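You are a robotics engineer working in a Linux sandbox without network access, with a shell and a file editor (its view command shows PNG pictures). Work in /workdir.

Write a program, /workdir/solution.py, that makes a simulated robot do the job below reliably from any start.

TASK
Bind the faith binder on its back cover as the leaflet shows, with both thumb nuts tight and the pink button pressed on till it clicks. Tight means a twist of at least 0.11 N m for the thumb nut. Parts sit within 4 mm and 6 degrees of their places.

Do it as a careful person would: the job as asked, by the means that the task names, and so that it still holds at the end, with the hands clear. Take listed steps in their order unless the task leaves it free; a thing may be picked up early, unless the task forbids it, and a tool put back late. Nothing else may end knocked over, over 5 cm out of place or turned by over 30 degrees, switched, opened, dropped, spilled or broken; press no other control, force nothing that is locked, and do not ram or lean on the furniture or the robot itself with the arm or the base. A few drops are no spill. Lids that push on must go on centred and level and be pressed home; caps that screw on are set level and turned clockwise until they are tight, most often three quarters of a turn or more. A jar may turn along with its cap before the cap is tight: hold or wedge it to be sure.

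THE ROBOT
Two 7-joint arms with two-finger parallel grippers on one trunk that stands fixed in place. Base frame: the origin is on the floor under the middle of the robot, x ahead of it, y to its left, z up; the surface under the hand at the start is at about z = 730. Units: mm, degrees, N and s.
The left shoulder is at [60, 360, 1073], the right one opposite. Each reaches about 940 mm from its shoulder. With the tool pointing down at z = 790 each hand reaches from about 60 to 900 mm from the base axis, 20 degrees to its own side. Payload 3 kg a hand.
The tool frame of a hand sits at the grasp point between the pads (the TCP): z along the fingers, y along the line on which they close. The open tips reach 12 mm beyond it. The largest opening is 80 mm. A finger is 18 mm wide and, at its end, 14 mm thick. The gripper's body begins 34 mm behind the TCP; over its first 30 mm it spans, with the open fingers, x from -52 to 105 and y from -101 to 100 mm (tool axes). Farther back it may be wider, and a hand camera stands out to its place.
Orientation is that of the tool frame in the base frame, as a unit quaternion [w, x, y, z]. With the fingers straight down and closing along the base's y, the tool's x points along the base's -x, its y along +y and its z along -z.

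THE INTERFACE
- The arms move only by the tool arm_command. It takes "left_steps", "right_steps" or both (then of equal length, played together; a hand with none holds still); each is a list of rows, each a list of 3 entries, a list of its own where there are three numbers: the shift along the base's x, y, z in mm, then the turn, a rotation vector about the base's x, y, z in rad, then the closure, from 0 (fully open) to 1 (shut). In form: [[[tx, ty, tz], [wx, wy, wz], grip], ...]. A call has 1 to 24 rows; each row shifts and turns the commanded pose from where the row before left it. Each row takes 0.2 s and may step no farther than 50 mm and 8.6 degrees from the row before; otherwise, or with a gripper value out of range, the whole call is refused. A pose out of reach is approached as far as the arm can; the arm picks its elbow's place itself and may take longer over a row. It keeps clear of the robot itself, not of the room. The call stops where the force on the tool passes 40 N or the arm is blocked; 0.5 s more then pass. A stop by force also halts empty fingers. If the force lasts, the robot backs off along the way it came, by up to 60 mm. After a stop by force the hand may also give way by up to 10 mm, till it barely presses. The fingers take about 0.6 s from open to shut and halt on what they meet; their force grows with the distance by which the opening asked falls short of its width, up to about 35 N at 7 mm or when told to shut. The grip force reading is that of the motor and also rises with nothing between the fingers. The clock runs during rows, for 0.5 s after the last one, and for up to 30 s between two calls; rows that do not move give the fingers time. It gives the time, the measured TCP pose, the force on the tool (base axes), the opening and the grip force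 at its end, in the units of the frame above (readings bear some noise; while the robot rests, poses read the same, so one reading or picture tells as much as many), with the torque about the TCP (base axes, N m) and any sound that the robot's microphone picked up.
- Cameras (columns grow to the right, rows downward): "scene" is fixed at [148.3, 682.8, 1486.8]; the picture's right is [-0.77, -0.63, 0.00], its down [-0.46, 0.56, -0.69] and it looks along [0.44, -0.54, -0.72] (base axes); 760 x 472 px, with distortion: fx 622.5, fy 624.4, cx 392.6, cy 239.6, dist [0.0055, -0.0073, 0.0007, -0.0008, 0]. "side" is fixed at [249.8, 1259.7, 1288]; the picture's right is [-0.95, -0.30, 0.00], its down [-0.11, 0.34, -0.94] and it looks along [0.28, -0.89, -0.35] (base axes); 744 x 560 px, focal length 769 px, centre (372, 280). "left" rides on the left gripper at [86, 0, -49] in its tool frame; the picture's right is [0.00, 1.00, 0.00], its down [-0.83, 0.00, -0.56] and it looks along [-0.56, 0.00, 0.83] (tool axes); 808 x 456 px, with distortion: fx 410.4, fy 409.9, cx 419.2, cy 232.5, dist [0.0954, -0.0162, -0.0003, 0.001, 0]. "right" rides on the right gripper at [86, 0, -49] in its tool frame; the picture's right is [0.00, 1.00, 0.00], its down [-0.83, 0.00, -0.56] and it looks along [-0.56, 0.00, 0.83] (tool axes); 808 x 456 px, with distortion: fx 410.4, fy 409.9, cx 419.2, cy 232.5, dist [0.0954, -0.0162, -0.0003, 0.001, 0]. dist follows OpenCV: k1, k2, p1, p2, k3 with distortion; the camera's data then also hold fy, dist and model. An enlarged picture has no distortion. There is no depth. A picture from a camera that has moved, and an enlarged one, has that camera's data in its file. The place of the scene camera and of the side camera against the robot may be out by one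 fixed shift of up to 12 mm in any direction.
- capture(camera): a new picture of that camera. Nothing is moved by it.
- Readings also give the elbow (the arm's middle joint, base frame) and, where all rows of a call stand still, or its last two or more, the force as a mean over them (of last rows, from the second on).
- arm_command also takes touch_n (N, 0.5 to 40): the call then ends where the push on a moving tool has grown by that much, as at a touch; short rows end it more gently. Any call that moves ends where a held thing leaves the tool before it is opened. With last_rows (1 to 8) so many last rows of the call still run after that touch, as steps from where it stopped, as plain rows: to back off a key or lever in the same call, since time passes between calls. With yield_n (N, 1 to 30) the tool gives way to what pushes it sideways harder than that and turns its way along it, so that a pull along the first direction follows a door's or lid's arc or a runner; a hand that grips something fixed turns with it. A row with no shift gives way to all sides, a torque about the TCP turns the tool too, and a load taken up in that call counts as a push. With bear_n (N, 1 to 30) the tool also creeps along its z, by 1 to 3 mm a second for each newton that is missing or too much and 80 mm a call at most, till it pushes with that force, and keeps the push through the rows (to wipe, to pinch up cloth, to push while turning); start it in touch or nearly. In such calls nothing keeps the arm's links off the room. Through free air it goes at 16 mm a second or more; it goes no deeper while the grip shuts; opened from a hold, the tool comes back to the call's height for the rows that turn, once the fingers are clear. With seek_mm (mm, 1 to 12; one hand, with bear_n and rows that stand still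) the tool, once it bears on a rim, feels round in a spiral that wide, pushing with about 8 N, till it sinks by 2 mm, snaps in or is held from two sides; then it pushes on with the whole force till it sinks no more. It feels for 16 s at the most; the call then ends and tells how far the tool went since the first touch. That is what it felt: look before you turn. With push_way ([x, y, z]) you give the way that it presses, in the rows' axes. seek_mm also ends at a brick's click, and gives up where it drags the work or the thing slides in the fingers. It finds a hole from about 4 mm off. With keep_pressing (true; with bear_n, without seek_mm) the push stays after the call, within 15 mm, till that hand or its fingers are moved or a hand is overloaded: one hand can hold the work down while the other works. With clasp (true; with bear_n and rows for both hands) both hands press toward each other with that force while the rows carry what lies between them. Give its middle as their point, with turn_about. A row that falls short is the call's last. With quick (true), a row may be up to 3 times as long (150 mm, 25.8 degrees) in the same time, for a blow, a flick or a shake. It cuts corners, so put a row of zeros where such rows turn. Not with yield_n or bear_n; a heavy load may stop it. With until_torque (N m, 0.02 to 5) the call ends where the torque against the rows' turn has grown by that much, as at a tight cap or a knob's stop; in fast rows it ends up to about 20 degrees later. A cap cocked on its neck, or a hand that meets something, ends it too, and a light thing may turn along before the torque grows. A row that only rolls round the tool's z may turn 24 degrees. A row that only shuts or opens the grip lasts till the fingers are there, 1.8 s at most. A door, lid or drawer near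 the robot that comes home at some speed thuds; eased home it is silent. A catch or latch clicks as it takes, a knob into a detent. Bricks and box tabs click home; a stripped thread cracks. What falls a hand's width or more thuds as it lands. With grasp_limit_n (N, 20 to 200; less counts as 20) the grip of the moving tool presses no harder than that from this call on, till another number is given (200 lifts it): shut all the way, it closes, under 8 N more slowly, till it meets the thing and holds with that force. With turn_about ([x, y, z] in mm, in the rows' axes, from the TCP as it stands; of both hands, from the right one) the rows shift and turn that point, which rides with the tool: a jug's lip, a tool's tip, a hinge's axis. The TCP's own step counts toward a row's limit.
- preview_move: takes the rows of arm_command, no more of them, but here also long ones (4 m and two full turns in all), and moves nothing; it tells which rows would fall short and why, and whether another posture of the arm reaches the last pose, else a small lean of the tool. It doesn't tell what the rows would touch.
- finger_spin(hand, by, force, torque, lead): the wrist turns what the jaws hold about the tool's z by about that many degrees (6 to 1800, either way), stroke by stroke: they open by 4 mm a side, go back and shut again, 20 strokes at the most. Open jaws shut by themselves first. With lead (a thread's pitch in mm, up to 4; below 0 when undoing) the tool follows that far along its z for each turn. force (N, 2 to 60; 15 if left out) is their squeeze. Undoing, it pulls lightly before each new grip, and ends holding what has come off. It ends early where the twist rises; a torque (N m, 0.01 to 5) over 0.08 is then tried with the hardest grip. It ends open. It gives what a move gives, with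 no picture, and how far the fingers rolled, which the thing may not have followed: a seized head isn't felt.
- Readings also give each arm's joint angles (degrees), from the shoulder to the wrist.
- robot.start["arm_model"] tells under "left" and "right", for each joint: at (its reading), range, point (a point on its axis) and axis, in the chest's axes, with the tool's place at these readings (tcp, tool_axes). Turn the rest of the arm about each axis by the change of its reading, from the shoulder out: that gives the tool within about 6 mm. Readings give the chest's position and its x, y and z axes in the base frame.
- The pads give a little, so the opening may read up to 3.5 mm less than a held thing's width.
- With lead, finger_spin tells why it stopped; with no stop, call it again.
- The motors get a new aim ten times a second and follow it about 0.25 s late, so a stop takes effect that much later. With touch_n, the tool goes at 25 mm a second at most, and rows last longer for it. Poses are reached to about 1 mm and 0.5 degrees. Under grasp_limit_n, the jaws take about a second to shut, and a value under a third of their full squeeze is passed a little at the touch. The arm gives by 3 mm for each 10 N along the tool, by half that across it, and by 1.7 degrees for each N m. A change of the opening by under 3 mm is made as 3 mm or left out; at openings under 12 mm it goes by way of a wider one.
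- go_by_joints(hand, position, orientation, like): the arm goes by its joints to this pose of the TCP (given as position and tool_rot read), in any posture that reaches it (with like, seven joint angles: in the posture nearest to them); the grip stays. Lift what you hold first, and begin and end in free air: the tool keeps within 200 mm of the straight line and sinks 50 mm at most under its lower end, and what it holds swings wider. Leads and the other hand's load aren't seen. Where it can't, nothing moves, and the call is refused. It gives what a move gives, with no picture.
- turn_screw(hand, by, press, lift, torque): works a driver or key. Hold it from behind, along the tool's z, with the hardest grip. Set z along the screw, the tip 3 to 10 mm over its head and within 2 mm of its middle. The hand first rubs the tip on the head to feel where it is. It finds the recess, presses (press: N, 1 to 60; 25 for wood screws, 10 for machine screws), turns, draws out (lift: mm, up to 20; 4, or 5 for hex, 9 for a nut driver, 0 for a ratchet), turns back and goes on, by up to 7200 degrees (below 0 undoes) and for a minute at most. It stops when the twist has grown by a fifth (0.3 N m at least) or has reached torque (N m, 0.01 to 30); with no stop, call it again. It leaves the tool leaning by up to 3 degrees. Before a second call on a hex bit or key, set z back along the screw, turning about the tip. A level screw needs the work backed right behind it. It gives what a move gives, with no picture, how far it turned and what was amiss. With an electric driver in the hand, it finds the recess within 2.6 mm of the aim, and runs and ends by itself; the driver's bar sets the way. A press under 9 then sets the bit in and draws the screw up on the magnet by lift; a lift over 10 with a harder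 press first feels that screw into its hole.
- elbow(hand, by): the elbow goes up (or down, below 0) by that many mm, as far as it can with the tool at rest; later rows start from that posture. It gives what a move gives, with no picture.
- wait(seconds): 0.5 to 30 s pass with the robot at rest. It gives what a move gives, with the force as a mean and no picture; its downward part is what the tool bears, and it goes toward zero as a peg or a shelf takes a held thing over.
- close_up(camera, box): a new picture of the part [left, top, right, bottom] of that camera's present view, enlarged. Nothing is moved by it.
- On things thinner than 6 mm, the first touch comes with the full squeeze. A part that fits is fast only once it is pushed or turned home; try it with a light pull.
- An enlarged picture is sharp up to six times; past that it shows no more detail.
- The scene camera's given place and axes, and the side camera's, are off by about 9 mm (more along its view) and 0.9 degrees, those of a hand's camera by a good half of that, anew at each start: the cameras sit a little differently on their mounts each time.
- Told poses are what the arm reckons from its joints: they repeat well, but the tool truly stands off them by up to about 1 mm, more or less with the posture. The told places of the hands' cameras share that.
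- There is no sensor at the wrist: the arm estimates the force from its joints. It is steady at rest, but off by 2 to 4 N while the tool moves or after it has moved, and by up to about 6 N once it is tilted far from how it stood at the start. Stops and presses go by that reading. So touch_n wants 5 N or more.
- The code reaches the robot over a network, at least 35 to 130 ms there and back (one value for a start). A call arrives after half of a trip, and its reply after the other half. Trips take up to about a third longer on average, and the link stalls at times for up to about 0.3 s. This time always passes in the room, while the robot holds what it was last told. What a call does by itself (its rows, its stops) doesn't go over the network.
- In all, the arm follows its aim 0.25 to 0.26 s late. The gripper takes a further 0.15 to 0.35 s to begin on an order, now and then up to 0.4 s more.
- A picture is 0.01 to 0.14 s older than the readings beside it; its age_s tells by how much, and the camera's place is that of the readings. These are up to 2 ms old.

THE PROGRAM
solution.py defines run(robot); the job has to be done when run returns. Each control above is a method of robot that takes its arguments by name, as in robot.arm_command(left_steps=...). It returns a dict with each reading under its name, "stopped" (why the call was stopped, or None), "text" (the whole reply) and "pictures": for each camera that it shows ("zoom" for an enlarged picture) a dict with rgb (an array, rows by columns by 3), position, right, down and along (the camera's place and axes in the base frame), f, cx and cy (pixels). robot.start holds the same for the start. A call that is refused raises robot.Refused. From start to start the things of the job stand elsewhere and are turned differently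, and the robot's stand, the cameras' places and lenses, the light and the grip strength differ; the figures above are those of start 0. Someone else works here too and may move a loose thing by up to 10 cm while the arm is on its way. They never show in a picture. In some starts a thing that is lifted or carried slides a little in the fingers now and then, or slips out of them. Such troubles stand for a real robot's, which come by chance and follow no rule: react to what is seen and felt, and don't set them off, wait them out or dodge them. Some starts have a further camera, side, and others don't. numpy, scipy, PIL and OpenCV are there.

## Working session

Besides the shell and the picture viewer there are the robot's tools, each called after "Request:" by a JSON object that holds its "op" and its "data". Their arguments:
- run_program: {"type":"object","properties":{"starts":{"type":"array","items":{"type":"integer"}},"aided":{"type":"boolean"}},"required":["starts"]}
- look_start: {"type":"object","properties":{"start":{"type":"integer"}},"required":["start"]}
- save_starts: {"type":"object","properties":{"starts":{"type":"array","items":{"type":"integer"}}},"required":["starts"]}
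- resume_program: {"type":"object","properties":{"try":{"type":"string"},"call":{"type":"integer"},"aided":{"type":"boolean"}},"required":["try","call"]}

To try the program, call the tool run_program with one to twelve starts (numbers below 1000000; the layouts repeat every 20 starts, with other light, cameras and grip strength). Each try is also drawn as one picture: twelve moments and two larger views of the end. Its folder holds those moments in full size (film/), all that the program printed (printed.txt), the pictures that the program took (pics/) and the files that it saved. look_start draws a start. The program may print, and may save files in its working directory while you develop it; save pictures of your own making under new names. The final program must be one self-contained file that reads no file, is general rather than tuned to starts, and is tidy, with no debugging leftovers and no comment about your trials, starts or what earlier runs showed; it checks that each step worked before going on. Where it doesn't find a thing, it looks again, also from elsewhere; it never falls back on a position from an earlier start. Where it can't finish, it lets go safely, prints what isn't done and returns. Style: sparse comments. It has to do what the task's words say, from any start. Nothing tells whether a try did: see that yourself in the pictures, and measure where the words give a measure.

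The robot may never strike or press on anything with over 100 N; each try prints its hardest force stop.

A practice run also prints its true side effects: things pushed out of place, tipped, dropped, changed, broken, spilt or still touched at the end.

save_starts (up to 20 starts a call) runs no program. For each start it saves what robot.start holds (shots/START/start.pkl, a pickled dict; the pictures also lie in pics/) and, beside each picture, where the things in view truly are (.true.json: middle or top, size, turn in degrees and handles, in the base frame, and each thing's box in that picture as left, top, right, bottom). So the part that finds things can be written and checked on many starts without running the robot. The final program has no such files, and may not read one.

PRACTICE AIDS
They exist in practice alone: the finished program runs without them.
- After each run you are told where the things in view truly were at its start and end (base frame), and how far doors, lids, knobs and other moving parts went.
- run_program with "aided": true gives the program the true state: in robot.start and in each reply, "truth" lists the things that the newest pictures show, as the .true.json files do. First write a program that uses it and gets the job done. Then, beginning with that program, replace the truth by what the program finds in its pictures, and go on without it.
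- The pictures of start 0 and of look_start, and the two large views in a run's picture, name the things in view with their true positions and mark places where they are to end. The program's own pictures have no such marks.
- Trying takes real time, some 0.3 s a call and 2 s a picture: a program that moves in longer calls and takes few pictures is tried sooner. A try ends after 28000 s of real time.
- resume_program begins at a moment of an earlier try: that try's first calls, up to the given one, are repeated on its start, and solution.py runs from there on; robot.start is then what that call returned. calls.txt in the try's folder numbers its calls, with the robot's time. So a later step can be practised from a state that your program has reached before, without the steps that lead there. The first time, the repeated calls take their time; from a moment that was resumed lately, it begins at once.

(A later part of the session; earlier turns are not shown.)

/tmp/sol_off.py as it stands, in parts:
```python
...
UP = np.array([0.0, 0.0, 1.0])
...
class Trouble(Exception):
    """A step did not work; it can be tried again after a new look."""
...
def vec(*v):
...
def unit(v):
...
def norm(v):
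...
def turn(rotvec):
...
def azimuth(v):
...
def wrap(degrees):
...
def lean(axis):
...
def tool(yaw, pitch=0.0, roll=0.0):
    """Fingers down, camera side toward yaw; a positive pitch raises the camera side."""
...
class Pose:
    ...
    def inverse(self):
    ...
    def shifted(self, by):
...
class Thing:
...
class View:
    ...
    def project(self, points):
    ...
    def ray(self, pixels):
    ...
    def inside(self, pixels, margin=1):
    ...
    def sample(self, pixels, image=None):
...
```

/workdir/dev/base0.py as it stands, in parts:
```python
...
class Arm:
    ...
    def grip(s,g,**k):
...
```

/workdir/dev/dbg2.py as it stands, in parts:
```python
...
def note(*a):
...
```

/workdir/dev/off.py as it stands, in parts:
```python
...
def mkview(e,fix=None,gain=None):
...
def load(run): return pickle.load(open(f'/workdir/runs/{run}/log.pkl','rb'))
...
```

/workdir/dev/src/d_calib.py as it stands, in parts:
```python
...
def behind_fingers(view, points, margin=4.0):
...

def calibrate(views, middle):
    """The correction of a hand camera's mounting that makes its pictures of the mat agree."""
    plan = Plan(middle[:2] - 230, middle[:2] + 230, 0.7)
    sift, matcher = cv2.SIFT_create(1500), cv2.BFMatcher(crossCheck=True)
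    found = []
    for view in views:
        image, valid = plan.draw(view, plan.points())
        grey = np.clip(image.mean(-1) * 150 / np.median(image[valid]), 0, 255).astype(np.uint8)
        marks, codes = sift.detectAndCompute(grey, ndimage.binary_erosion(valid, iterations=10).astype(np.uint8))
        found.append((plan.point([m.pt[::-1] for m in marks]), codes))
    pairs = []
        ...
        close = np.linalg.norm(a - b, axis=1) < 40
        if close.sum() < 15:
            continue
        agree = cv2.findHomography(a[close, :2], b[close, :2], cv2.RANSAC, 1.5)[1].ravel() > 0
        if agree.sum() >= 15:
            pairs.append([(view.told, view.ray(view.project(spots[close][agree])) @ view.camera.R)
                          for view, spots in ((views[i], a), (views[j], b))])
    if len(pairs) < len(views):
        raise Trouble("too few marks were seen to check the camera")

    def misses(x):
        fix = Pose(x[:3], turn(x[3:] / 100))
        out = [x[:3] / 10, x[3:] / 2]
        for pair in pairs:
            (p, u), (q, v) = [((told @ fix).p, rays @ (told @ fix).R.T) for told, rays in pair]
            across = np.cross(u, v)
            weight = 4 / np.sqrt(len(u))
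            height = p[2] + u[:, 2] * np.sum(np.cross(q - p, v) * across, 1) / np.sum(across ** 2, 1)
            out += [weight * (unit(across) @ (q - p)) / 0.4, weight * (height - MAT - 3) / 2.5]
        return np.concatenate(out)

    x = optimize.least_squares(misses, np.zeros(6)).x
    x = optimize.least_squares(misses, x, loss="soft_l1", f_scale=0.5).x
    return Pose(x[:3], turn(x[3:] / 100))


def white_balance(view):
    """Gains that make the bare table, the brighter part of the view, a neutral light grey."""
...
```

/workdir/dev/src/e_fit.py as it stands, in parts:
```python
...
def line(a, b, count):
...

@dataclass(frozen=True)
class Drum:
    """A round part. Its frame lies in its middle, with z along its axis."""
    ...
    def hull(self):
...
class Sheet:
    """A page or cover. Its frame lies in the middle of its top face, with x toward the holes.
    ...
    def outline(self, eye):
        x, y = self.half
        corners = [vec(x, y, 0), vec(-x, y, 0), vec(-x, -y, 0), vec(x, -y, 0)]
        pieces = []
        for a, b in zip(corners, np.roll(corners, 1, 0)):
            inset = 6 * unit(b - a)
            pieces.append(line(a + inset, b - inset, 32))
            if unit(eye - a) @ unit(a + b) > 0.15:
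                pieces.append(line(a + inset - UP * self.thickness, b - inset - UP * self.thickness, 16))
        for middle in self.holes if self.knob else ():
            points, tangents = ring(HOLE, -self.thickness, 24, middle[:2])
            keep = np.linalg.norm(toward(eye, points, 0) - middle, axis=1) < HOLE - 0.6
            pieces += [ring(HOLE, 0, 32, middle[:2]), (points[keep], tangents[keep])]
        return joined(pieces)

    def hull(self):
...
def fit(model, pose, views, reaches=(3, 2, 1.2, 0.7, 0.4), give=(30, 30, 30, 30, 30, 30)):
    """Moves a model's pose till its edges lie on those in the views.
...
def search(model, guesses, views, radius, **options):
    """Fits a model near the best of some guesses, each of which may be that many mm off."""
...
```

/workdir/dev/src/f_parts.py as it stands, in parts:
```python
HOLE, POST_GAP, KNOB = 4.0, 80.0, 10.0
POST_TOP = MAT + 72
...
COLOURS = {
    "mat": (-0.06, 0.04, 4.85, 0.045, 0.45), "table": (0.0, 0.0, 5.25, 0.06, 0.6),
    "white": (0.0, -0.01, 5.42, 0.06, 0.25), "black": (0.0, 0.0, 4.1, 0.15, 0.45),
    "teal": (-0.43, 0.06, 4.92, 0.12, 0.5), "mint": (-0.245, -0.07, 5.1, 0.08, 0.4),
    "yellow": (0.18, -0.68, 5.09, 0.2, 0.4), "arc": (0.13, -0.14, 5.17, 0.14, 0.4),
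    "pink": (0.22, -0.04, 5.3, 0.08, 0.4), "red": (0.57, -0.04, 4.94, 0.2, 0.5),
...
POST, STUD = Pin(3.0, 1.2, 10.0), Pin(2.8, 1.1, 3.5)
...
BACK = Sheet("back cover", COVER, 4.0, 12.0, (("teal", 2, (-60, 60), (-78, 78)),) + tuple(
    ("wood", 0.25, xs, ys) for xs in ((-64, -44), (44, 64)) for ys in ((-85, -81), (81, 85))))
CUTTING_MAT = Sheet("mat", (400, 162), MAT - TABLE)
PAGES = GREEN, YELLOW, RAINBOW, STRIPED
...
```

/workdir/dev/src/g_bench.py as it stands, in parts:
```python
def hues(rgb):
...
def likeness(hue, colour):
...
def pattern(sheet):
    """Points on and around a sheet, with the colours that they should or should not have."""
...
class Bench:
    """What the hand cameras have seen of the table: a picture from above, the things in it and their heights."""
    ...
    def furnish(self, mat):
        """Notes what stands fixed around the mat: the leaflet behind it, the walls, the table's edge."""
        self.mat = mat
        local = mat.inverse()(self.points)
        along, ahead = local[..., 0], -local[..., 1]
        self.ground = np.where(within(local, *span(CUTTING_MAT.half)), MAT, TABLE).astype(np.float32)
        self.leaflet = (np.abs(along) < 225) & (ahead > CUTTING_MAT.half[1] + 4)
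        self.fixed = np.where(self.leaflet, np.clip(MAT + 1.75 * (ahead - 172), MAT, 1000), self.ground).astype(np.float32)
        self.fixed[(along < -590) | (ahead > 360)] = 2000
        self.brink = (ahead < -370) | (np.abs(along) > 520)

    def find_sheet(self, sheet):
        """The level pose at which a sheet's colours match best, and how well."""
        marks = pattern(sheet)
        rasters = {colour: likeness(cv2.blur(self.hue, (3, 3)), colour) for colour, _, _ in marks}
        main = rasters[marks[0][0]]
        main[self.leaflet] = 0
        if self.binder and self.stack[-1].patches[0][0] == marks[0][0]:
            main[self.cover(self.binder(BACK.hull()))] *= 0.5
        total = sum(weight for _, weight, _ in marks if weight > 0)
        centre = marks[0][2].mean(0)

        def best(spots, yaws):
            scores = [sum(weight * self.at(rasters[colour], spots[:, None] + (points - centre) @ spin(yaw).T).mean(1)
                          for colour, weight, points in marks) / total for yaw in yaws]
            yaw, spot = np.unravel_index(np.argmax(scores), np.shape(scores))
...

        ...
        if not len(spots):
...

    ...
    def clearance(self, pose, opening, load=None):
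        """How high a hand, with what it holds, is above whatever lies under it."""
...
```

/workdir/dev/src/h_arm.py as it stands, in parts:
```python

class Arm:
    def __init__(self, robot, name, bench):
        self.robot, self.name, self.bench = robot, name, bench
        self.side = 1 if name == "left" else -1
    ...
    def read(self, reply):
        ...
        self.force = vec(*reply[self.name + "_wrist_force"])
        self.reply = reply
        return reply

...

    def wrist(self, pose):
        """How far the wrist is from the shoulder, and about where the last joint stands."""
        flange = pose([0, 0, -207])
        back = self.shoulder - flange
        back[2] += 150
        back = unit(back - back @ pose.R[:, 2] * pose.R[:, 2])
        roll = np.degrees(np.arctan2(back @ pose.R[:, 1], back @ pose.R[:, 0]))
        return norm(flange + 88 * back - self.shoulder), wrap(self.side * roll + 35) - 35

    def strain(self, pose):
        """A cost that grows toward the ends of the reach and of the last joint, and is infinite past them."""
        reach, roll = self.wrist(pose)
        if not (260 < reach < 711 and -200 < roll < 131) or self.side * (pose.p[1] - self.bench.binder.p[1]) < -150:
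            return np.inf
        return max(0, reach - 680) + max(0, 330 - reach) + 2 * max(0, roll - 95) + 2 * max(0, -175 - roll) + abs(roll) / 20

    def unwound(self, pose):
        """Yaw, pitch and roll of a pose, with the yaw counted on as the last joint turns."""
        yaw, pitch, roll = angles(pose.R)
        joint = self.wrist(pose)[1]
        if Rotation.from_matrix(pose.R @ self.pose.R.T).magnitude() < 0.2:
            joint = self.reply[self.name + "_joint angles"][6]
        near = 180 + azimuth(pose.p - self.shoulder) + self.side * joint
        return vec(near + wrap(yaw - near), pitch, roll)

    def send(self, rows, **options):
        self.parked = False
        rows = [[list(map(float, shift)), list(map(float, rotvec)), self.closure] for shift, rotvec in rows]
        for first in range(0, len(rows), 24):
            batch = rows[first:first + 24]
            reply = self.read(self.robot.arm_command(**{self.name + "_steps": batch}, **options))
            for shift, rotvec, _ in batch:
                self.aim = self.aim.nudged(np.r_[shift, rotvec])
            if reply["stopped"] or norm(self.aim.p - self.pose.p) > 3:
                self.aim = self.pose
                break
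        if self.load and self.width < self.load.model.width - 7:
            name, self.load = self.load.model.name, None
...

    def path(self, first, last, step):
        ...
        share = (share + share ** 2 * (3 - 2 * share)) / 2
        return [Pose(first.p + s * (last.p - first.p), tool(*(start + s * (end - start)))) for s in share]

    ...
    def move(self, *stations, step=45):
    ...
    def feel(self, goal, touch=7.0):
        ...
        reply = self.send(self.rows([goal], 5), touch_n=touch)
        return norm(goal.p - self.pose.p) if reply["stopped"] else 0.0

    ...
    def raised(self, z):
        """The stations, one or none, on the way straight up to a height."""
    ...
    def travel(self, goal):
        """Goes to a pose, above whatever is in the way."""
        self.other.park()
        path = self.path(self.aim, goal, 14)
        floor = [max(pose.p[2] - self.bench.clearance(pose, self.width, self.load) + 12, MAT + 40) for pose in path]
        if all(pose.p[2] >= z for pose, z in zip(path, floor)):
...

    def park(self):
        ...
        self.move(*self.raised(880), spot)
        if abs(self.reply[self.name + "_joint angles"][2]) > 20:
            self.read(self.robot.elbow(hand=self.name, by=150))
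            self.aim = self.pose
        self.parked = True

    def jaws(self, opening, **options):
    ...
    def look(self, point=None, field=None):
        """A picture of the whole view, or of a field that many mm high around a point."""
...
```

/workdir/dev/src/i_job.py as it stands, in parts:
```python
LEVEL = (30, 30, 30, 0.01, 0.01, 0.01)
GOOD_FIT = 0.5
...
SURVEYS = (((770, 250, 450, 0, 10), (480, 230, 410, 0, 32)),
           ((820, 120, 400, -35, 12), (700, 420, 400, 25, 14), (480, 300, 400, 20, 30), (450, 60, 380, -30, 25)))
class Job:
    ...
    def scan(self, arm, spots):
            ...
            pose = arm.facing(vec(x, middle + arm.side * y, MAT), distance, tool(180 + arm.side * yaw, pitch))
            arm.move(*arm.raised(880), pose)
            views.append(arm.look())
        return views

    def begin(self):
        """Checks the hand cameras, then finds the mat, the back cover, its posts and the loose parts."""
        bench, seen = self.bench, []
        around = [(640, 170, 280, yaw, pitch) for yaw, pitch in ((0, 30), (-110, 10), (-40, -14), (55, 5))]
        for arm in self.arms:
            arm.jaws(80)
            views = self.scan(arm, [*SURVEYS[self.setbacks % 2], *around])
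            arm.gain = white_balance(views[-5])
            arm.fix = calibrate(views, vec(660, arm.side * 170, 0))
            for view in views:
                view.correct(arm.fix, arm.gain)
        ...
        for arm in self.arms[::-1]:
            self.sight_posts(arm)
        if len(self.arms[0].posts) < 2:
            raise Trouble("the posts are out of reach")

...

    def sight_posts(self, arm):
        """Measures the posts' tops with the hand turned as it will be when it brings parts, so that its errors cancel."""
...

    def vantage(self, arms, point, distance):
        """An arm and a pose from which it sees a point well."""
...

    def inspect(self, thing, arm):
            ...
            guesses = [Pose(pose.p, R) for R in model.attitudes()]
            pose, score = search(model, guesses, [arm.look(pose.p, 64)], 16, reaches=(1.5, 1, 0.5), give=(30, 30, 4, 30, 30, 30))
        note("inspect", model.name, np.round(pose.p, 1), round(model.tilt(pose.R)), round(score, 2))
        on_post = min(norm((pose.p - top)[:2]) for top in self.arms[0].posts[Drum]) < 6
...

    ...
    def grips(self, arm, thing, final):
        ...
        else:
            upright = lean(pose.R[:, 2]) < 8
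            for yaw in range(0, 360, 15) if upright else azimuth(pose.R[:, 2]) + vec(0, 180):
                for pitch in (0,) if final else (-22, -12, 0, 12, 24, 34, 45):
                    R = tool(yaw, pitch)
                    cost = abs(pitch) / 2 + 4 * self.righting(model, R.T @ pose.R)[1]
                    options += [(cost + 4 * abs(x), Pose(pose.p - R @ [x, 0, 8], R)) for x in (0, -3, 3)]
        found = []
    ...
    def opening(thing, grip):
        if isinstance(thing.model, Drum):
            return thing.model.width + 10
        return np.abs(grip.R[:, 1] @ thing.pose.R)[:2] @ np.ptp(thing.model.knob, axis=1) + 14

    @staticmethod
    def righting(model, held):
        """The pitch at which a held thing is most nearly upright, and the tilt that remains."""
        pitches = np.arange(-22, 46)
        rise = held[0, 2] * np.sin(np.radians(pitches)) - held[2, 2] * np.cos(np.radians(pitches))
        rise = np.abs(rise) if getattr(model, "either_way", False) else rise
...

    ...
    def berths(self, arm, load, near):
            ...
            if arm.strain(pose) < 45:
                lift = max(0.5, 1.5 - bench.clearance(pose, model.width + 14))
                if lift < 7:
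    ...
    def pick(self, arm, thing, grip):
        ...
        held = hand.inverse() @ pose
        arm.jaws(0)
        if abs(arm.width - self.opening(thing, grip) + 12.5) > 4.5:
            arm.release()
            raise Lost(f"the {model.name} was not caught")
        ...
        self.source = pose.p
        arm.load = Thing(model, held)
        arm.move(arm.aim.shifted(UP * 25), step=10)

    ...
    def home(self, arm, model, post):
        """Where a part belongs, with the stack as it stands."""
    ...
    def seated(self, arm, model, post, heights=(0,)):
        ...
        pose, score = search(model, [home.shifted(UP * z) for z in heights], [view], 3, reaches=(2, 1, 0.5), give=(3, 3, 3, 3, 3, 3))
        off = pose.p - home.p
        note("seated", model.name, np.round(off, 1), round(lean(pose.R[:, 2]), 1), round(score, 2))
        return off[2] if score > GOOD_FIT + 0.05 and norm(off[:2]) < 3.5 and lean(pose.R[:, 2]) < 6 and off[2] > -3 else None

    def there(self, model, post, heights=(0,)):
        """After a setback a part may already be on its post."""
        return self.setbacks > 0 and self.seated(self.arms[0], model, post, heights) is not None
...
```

```bash
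cd /workdir; python3 - <<'EOF'
import sys; sys.path.insert(0,'dev'); from sub import sub
# calibration
f='d_calib.py'
sub(f,'''def calibrate(views, middle):
    """The correction of a hand camera's mounting that makes its pictures of the mat agree."""
''','''def shared_marks(views, middle):
    """For each pair of pictures of the mat, the rays to the marks that both show."""
''')
sub(f,'''        raise Trouble("too few marks were seen to check the camera")

''','''        raise Trouble("too few marks were seen to check the camera")
    return pairs


def post_tops(fix, sights):
    """Where rays to the two posts pass the height of their tops, for each place that they were seen from."""
    rays = [((told @ fix).p, (told @ fix).R @ ray) for told, ray in sights]
    return np.reshape([eye + ray * (POST_TOP - eye[2]) / ray[2] for eye, ray in rays], (-1, 2, 3))


def calibrate(pairs, sights=()):
    """The correction of a hand camera's mounting that makes its pictures agree."""

''')
sub(f,'''        return np.concatenate(out)
''','''        if sights:
            tops = post_tops(fix, sights)
            out += [(np.linalg.norm(tops[:, 0] - tops[:, 1], axis=1) - POST_GAP) / 0.03, (tops - tops.mean(0)).ravel() / 0.06]
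        return np.concatenate(out)
''')
f='i_job.py'
sub(f,'''        bench, seen = self.bench, []
        around''','''        bench, seen, pairs = self.bench, [], {}
        around''')
sub(f,'''            arm.fix = calibrate(views, vec(660, arm.side * 170, 0))
''','''            pairs[arm] = shared_marks(views, vec(660, arm.side * 170, 0))
            arm.fix = calibrate(pairs[arm])
''')
sub(f,'self.sight_posts(arm)\n','self.sight_posts(arm, pairs[arm])\n')
s=open('dev/src/i_job.py').read()
a=s.index('    def sight_posts'); b=s.index('    def vantage')
s=s[:a]+'''    def sight_posts(self, arm, pairs):
        """Measures the posts' tops with the hand turned as it will be when it brings parts, so that its errors cancel."""
        binder, kinds, sights = self.bench.binder, [], []
        guesses = [np.r_[binder(hole)[:2], POST_TOP] for hole in BACK.holes]
        for kind, yaw, offset, pitches in ((Drum, 90, (0, 0, 60), (0,)), (Sheet, 0, (-60, 0, 35), (0, 12, 24))):
            poses = [Pose(np.mean(guesses, 0) + binder.R @ offset, binder.R @ tool(yaw, pitch)) for pitch in pitches]
            poses = [pose for pose in poses if arm.strain(pose) < np.inf]
            if not poses:
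                continue
            arm.travel(poses[0])
            kinds.append(kind)
            for guess in guesses:
                view = arm.look(guess, 32)
                pose, score = search(POST, [Pose(guess, np.eye(3))], [view], 8, reaches=(1, 0.5, 0.3), give=(9, 9, 0.01) + LEVEL[3:])
                if score < GOOD_FIT:
                    raise Trouble("a post was not found")
                sights.append((view.told, view.camera.inverse()(pose.p)))
        arm.fix = calibrate(pairs, sights)
        for kind, tops, (told, _) in zip(kinds, post_tops(arm.fix, sights), sights[::2]):
            eye, ratio = (told @ arm.fix).p, POST_GAP / norm(tops[0] - tops[1])
            if abs(ratio - 1) > 0.04:
                raise Trouble("the posts are not as far apart as the holes")
            arm.posts[kind] = eye + (tops - eye) * ratio
            note(arm.name, kind.__name__, np.round(arm.posts[kind], 1).tolist())

'''+s[b:]
open('dev/src/i_job.py','w').write(s)
sub(f,'''            arm.move(*arm.raised(880), pose)
            views.append(arm.look())
''','''            if arm.strain(pose) < np.inf:
                arm.move(*arm.raised(880), pose)
                views.append(arm.look())
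''')
sub(f,'arm.gain = white_balance(views[-5])','arm.gain = white_balance(views[1])')
sub(f,'[*SURVEYS[self.setbacks % 2], *around]','[*SURVEYS[0], *SURVEYS[1][:4 * (self.setbacks % 2)], *around]')
# mat edge, locally
sub(f,'''            pose, score = search(model, guesses, [arm.look(pose.p, 64)], 16, reaches=(1.5, 1, 0.5), give=(30, 30, 4, 30, 30, 30))
''','''            view = arm.look(pose.p, 64)
            pose, score = search(model, guesses, [view], 16, reaches=(1.5, 1, 0.5), give=(30, 30, 4, 30, 30, 30))
            self.bench.trim_mat(view, pose.p)
''')
sub('g_bench.py','''    def find_sheet(self, sheet):''','''    def trim_mat(self, view, point):
        """Corrects the mat's place from a close look, if a point lies near its edge."""
        if abs(np.max(np.abs(self.mat.inverse()(point)[:2]) - CUTTING_MAT.half)) < 30:
            mat, score = fit(CUTTING_MAT, self.mat, [view], (4, 2, 1), (3, 3, 0.01, 0.01, 0.01, 0.01))
            if score > 0.3 and norm(mat.p - self.mat.p) < 5:
                self.furnish(mat)

    def find_sheet(self, sheet):''')
sub('f_parts.py','Sheet("mat", (400, 162)','Sheet("mat", (400, 160)')
sub('g_bench.py','(ahead > CUTTING_MAT.half[1] + 4)','(ahead > CUTTING_MAT.half[1] + 6)')
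sub('g_bench.py','(ahead - 172)','(ahead - 173)')
sub('e_fit.py','''            inset = 6 * unit(b - a)
            pieces.append(line(a + inset, b - inset, 32))''','''            inset, count = 6 * unit(b - a), max(32, int(norm(b - a) / 4))
            pieces.append(line(a + inset, b - inset, count))''')
sub('e_fit.py','b - inset - UP * self.thickness, 16))','b - inset - UP * self.thickness, count // 2))')
# grips
sub(f,'''            upright = lean(pose.R[:, 2]) < 8
            for yaw in range(0, 360, 15) if upright else azimuth(pose.R[:, 2]) + vec(0, 180):
''','''            for yaw in np.arange(0, 360, 15) + azimuth(pose.R[:, 2]) * (lean(pose.R[:, 2]) > 8):
''')
sub(f,'for x in (0, -3, 3)]','for x in (0, -3, 3, -5.5, 5.5)]')
sub(f,'''        if isinstance(thing.model, Drum):
            return thing.model.width + 10
        return np.abs(grip.R[:, 1] @ thing.pose.R)[:2] @ np.ptp(thing.model.knob, axis=1) + 14
''','''        across = grip.R[:, 1] @ thing.pose.R
        if isinstance(thing.model, Drum):
            return np.ptp(thing.model.hull() @ across) + 10
        return np.abs(across[:2]) @ np.ptp(thing.model.knob, axis=1) + 14
''')
sub(f,'''        pitches = np.arange(-22, 46)
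''','''        pitches = np.arange(-22, 46) if abs(held[1, 2]) < 0.15 else np.zeros(1)
''')
sub(f,'''        arm.jaws(0)
        if abs(arm.width - self.opening(thing, grip) + 12.5) > 4.5:
''','''        crosswise = isinstance(model, Sheet) and abs(held.R[1, 0]) > 0.5
        arm.jaws(0, grasp_limit_n=20 if crosswise else 200)
        slack = self.opening(thing, grip) - 12.5 - arm.width
        note("caught", arm.width, round(slack, 1))
        if not -4.5 < slack < (12 if isinstance(model, Drum) and abs(held.R[1, 2]) > 0.15 else 5.5) or arm.width < 7:
''')
sub(f,'''        arm.load = Thing(model, held)
        arm.move(arm.aim.shifted(UP * 25), step=10)''','''        arm.load = Thing(model, held)
        arm.move(arm.aim.shifted(UP * 25), step=10)''')
sub(f,'''bench.clearance(pose, model.width + 14))''','''bench.clearance(pose, model.width + 22))''')
sub(f,'''        off = pose.p - home.p
        note("seated", model.name, np.round(off, 1), round(lean(pose.R[:, 2]), 1), round(score, 2))
''','''        off = pose.p - home.p
        if isinstance(model, Sheet):
            note("colour", round(coloured(model, pose, view), 2))
            score = (score + 0.1) * (coloured(model, pose, view) > 0.25)
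        note("seated", model.name, np.round(off, 1), round(lean(pose.R[:, 2]), 1), round(score, 2))
''')
sub('g_bench.py','''@dataclass
class Relief:''','''def coloured(sheet, pose, view):
    """How well a view shows a sheet's main colour where it should be."""
    colour, _, points = pattern(sheet)[0]
    pixels = view.project(pose(points))
    seen = view.inside(pixels) & ~behind_fingers(view, pose(points))
    hue = hues(view.sample(pixels[None], cv2.blur(view.rgb, (9, 9))))[0]
    hue[:, 2] = (hue[:, 2] + COLOURS[colour][2]) / 2
    return likeness(hue, colour)[seen].sum() / max(seen.sum(), 5)


@dataclass
class Relief:''')
# arm
f='h_arm.py'
s=open('dev/src/h_arm.py').read()
a=s.index('    def wrist(self'); b=s.index('    def send(')
s=s[:a]+'''    def wrist(self, pose):
        """How far the wrist is from the shoulder, and the last three joints' angles, with the elbow straight up."""
        rolls = np.arange(-215.0, 145.0, 2)
        along, sweep = pose.R[:, 2], np.radians(self.side * rolls)[:, None]
        offset = -np.cos(sweep) * pose.R[:, 0] - np.sin(sweep) * pose.R[:, 1]
        wrist = pose([0, 0, -HAND_LENGTH]) - WRIST_OFFSET * offset - self.shoulder
        reach, ahead = np.linalg.norm(wrist, axis=1), unit(wrist * [1, 1, 0])
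        bend = np.arccos(np.clip((reach ** 2 + FOREARM ** 2 - UPPER_ARM ** 2) / (2 * reach * FOREARM), -1, 1))
        slope = (np.arcsin(wrist[:, 2] / reach) - bend - FOREARM_KINK)[:, None]
        forearm, hinge = ahead * np.cos(slope) + UP * np.sin(slope), np.cross(offset, along)
        square = hinge[:, 1] * ahead[:, 0] - hinge[:, 0] * ahead[:, 1]
        k = np.argmin(np.abs(np.sum(forearm * hinge, 1)) + (square < 0) - 0.02 * square)
        fold = np.arctan2(forearm[k] @ offset[k], forearm[k] @ along)
        return reach[k], np.degrees(np.arccos(min(1.0, square[k]))), np.degrees(fold), rolls[k]

    def strain(self, pose):
        """A cost that grows toward the ends of the reach and of the joints, and is infinite past them."""
        reach, twist, fold, roll = self.wrist(pose)
        across = self.bench.binder and self.side * (pose.p[1] - self.bench.binder.p[1]) < -150
        if across or not (260 < reach < 711 and twist < 65 and fold > -16 and -198 < roll < 132):
            return np.inf
        return (max(0, reach - 680) + max(0, 330 - reach) / 2 + max(0, twist - 30) + max(0, -fold)
                + 2 * max(0, roll - 95) + 2 * max(0, -175 - roll) + abs(roll) / 20)

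    def unwound(self, pose):
        """A pose's tilt about x and y, and its yaw, counted on as the last joint turns."""
        axis = np.cross(pose.R[:, 2], UP)
        tilt = axis * lean(pose.R[:, 2]) / max(norm(axis), 1e-9)
        yaw, roll = azimuth(turn(-np.radians(tilt)) @ pose.R[:, 0]), self.wrist(pose)[3]
        if Rotation.from_matrix(pose.R @ self.pose.R.T).magnitude() < 0.2 and norm(pose.p - self.pose.p) < 60:
            roll = self.joints[6]
        near = 180 + azimuth(pose.p - self.shoulder) + self.side * roll
        return np.r_[tilt[:2], near + wrap(yaw - near)]

'''+s[b:]
open('dev/src/h_arm.py','w').write(s)
sub(f,'''        self.reply = reply
''','''        self.joints, self.reply = reply[self.name + "_joint angles"], reply
''')
sub(f,'''        return [Pose(first.p + s * (last.p - first.p), tool(*(start + s * (end - start)))) for s in share]''',
'''        turns = start + share[:, None] * (end - start)
        return [Pose(first.p + s * (last.p - first.p), turn(np.radians([x, y, 0])) @ tool(yaw)) for s, (x, y, yaw) in zip(share, turns)]''')
sub(f,'if self.load and self.width < self.load.model.width - 7:','if self.load and (self.width < 5 or "left the tool" in str(reply["stopped"])):')
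sub(f,'''        return norm(goal.p - self.pose.p) if reply["stopped"] else 0.0''','''        short = norm(goal.p - self.pose.p)
        return short if reply["stopped"] or short > 3.5 else 0.0''')
sub(f,'''        self.other.park()
        path =''','''        self.other.park()
        self.raise_elbow(60)
        path =''')
sub(f,'''        if abs(self.reply[self.name + "_joint angles"][2]) > 20:
            self.read(self.robot.elbow(hand=self.name, by=150))
            self.aim = self.pose
        self.parked = True
''','''        self.raise_elbow(40)
        if abs(self.joints[2]) > 60:
            x, y, z, w = Rotation.from_matrix(spot.R).as_quat()
            like = list(self.robot.start[self.name + "_joint angles"])
            self.read(self.robot.go_by_joints(hand=self.name, position=spot.p.tolist(), orientation=[w, x, y, z], like=like))
            self.aim = self.pose
        self.parked = True

    def raise_elbow(self, allowed):
        """Brings the elbow back up once it has swung out to the side by more than some mm."""
        ahead = unit((self.pose([0, 0, -HAND_LENGTH]) - self.shoulder) * [1, 1, 0])
        if abs((vec(*self.reply[self.name + "_elbow"]) - self.shoulder) @ np.cross(UP, ahead)) > allowed:
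            self.read(self.robot.elbow(hand=self.name, by=150))
            self.aim = self.pose
''')
sub(f,'''

class Arm:''','''

UPPER_ARM, FOREARM, FOREARM_KINK, WRIST_OFFSET, HAND_LENGTH = 326.6, 392.8, np.radians(12.1), 88.0, 207.0


class Arm:''')
EOF
cat > /tmp/t.py <<'EOF'
import sys; sys.path.insert(0,'/workdir/dev')
from off import *
import time
class R: start=pickle.load(open('/workdir/shots/12/start.pkl','rb'))
b=Bench(); a=Arm(R,'right',b); l=Arm(R,'left',b)
for p,ang in (((499,-385,850),(180,0)),((499,-385,850),(10,0)),((488,-385,801),(0,25)),((488,-385,801),(0,45)),((488,-385,801),(180,-22)),((488,-385,801),(180,35)),((488,-385,801),(90,35)),((380,-305,745),(180,0)),((380,-305,745),(90,24)),((635,17,800),(90,0)),((735,67,760),(90,12)),((532.5,-206.9,993.7),(180,0))):
    P=Pose(vec(*p),tool(*ang)); print(p,ang,np.round(a.wrist(P)),round(a.strain(P),1),a.unwound(P).round())
print(l.wrist(l.pose),l.joints)
t=time.time(); [a.strain(P) for _ in range(1000)]; print(time.time()-t)
for run in ['018_start20','018_start26','018_start32','018_start39']:
    D=load(run); out=[]
    for f in D['fits']:
        m=getattr(S,f['model'])
        if isinstance(m,Sheet) and m.knob and np.linalg.norm(f['guess'][0][:2]-[D['fits'][1]['pose'][0][0],D['fits'][1]['pose'][0][1]])<8:
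            v=mkview(D['log'][f['views'][0]]); out.append((f['views'][0],f['model'][:3],round(f['score'],2),round(float(coloured(m,Pose(*f['pose']),v)),2)))
    print(run,out[:8])
    for f in D['fits']:
        m=getattr(S,f['model'])
        if isinstance(m,Drum) and D['log'][f['views'][0]]['f']<3000 and f['score']>.6:
            mat=Pose(*D['fits'][0]['pose']); d=abs(np.max(np.abs(mat.inverse()(f['pose'][0])[:2])-CUTTING_MAT.half)); v=mkview(D['log'][f['views'][0]])
            if d<30 and 170<norm(v.camera.p-f['pose'][0])<190:
                p,s=fit(CUTTING_MAT,mat,[v],(4,2,1),(3,3,.01,.01,.01,.01)); print('   mat',f['views'],round(d),(p.p-Pose(*D['fits'][1]['pose']).p).round(1)[:2],round(s,2))
EOF
python3 /tmp/t.py
```

```text
(499, -385, 850) (180, 0) [352.   0.  24.  -3.] 0.2 [  0.  -0. 180.]
(499, -385, 850) (10, 0) [ 352.    0.   24. -193.] 45.6 [  0.  -0. 370.]
(488, -385, 801) (0, 25) [ 289.    4.  -27. -181.] inf [  0. -25. 360.]
(488, -385, 801) (0, 45) [ 290.    5.  -62. -181.] inf [  0. -45. 360.]
(488, -385, 801) (180, -22) [293.   7. -21.   1.] inf [ -0. -22. 180.]
(488, -385, 801) (180, 35) [478.   2.  64.  -1.] 0.0 [  0.  35. 180.]
(488, -385, 801) (90, 35) [398.  55.  44.  29.] 26.8 [35. -0. 90.]
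(380, -305, 745) (180, 0) [266.   1.  -5.   9.] 37.3 [  0.  -0. 180.]
(380, -305, 745) (90, 24) [321.  87.  24.  13.] inf [24. -0. 90.]
(635, 17, 800) (90, 0) [603.   0.  42. 123.] 62.2 [ 0. -0. 90.]
(735, 67, 760) (90, 12) [699.  13.  51. 113.] 61.1 [12. -0. 90.]
(532.5, -206.9, 993.7) (180, 0) [428.   1.  49.  17.] 0.8 [  0.  -0. 180.]
(np.float64(472.9348865068085), np.float64(0.36997691933286847), np.float64(51.450486516118296), np.float64(17.0)) [12.6, 3.5, 4.8, 125.1, -0.4, 51.5, 17.6]
0.0960855484008789
018_start20 [(29, 'GRE', 0.61, 0.0), (59, 'YEL', 0.38, 0.01), (64, 'YEL', 0.32, 0.67), (69, 'YEL', 0.31, 0.68), (70, 'YEL', 0.77, 0.72), (70, 'YEL', 0.82, 0.71), (71, 'YEL', 0.71, 0.8), (71, 'YEL', 0.77, 0.79)]
   mat [20] 21 [21.   2.1] 0.5
   mat [36] 14 [19.8  2.1] 0.27
   mat [39] 23 [21.6  2.1] 0.53
018_start26 [(22, 'GRE', 0.84, 0.78), (39, 'YEL', 0.79, 0.73)]
   mat [40] 20 [19.9  0.2] 0.84
   mat [46] 21 [20.4  0.2] 0.61
018_start32 [(35, 'GRE', 0.79, 0.82), (52, 'YEL', 0.8, 0.8), (69, 'RAI', 0.79, 0.83), (102, 'STR', 0.78, 0.89)]
   mat [20] 19 [20.  -0.4] 0.9
   mat [36] 5 [19.8 -0.4] 0.84
   mat [42] 29 [19.4 -0.4] 0.62
   mat [70] 8 [19.4 -0.4] 0.52
   mat [103] 8 [20.7 -0.4] 0.56
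   mat [111] 8 [19.5 -0.4] 0.68
018_start39 [(24, 'GRE', 0.86, 0.83), (41, 'YEL', 0.78, 0.75), (58, 'RAI', 0.77, 0.74), (78, 'STR', 0.84, 0.68), (97, 'FRO', 0.49, 0.0), (102, 'FRO', 0.67, 0.82)]
   mat [59] 18 [18.1  1. ] 0.78
   mat [85] 5 [20.9  1. ] 0.41
   mat [103] 13 [20.  1.] 0.65
   mat [127] 9 [19.8  1. ] 0.56
   mat [136] 7 [19.9  1. ] 0.32
   mat [150] 7 [20.2  1. ] 0.31
```

```bash
cd /workdir; ls; wc -l dev/src/*; cat dev/build.sh; cat dev/p3.py; ls dev; ls runs | tail
```

```text
dev
pics
runs
shots
solution.py
start0
   96 dev/src/a_head.py
   38 dev/src/b_view.py
  100 dev/src/d_calib.py
  294 dev/src/e_fit.py
   48 dev/src/f_parts.py
  252 dev/src/g_bench.py
  197 dev/src/h_arm.py
  568 dev/src/i_job.py
 1593 total
#!/bin/bash
# build.sh [extra files...] : concatenates dev/src/*.py and the extras into solution.py
cd /workdir && cat dev/src/*.py "$@" > solution.py && python3 -c "import ast;ast.parse(open('solution.py').read())" && wc -l solution.py


def _go(job, first):
    import traceback
    try:
        for k, (name, step) in list(enumerate(job.steps()))[first:]:
            if not job.attempt(step):
                print('NOT DONE', name); note('NOT DONE', name); break
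            note('DONE', name); _dump(job, k)
        else: print('all done')
        job.withdraw()
    except Exception:
        note(traceback.format_exc()); raise
    finally:
        _save()
def run(robot):
    robot = _Spy(robot)
    if _os.path.exists('/workdir/dev/resume.txt'):
        path, first = open('/workdir/dev/resume.txt').read().split()
        return _go(_restore(robot, '/workdir/runs/' + path), int(first))
    _go(Job(robot), 0)
bak
base0.py
build.sh
c_arm_old.py
collect.py
dbg.py
dbg2.py
kin.py
mont.py
off.py
p1.py
p2.py
p3.py
p4.py
p5.py
probe0.py
show.py
src
sub.py
tr.py
016_start9
017_start9
018_start20
018_start26
018_start32
018_start39
019_start20
020_start20
021_start32
022_start32
```

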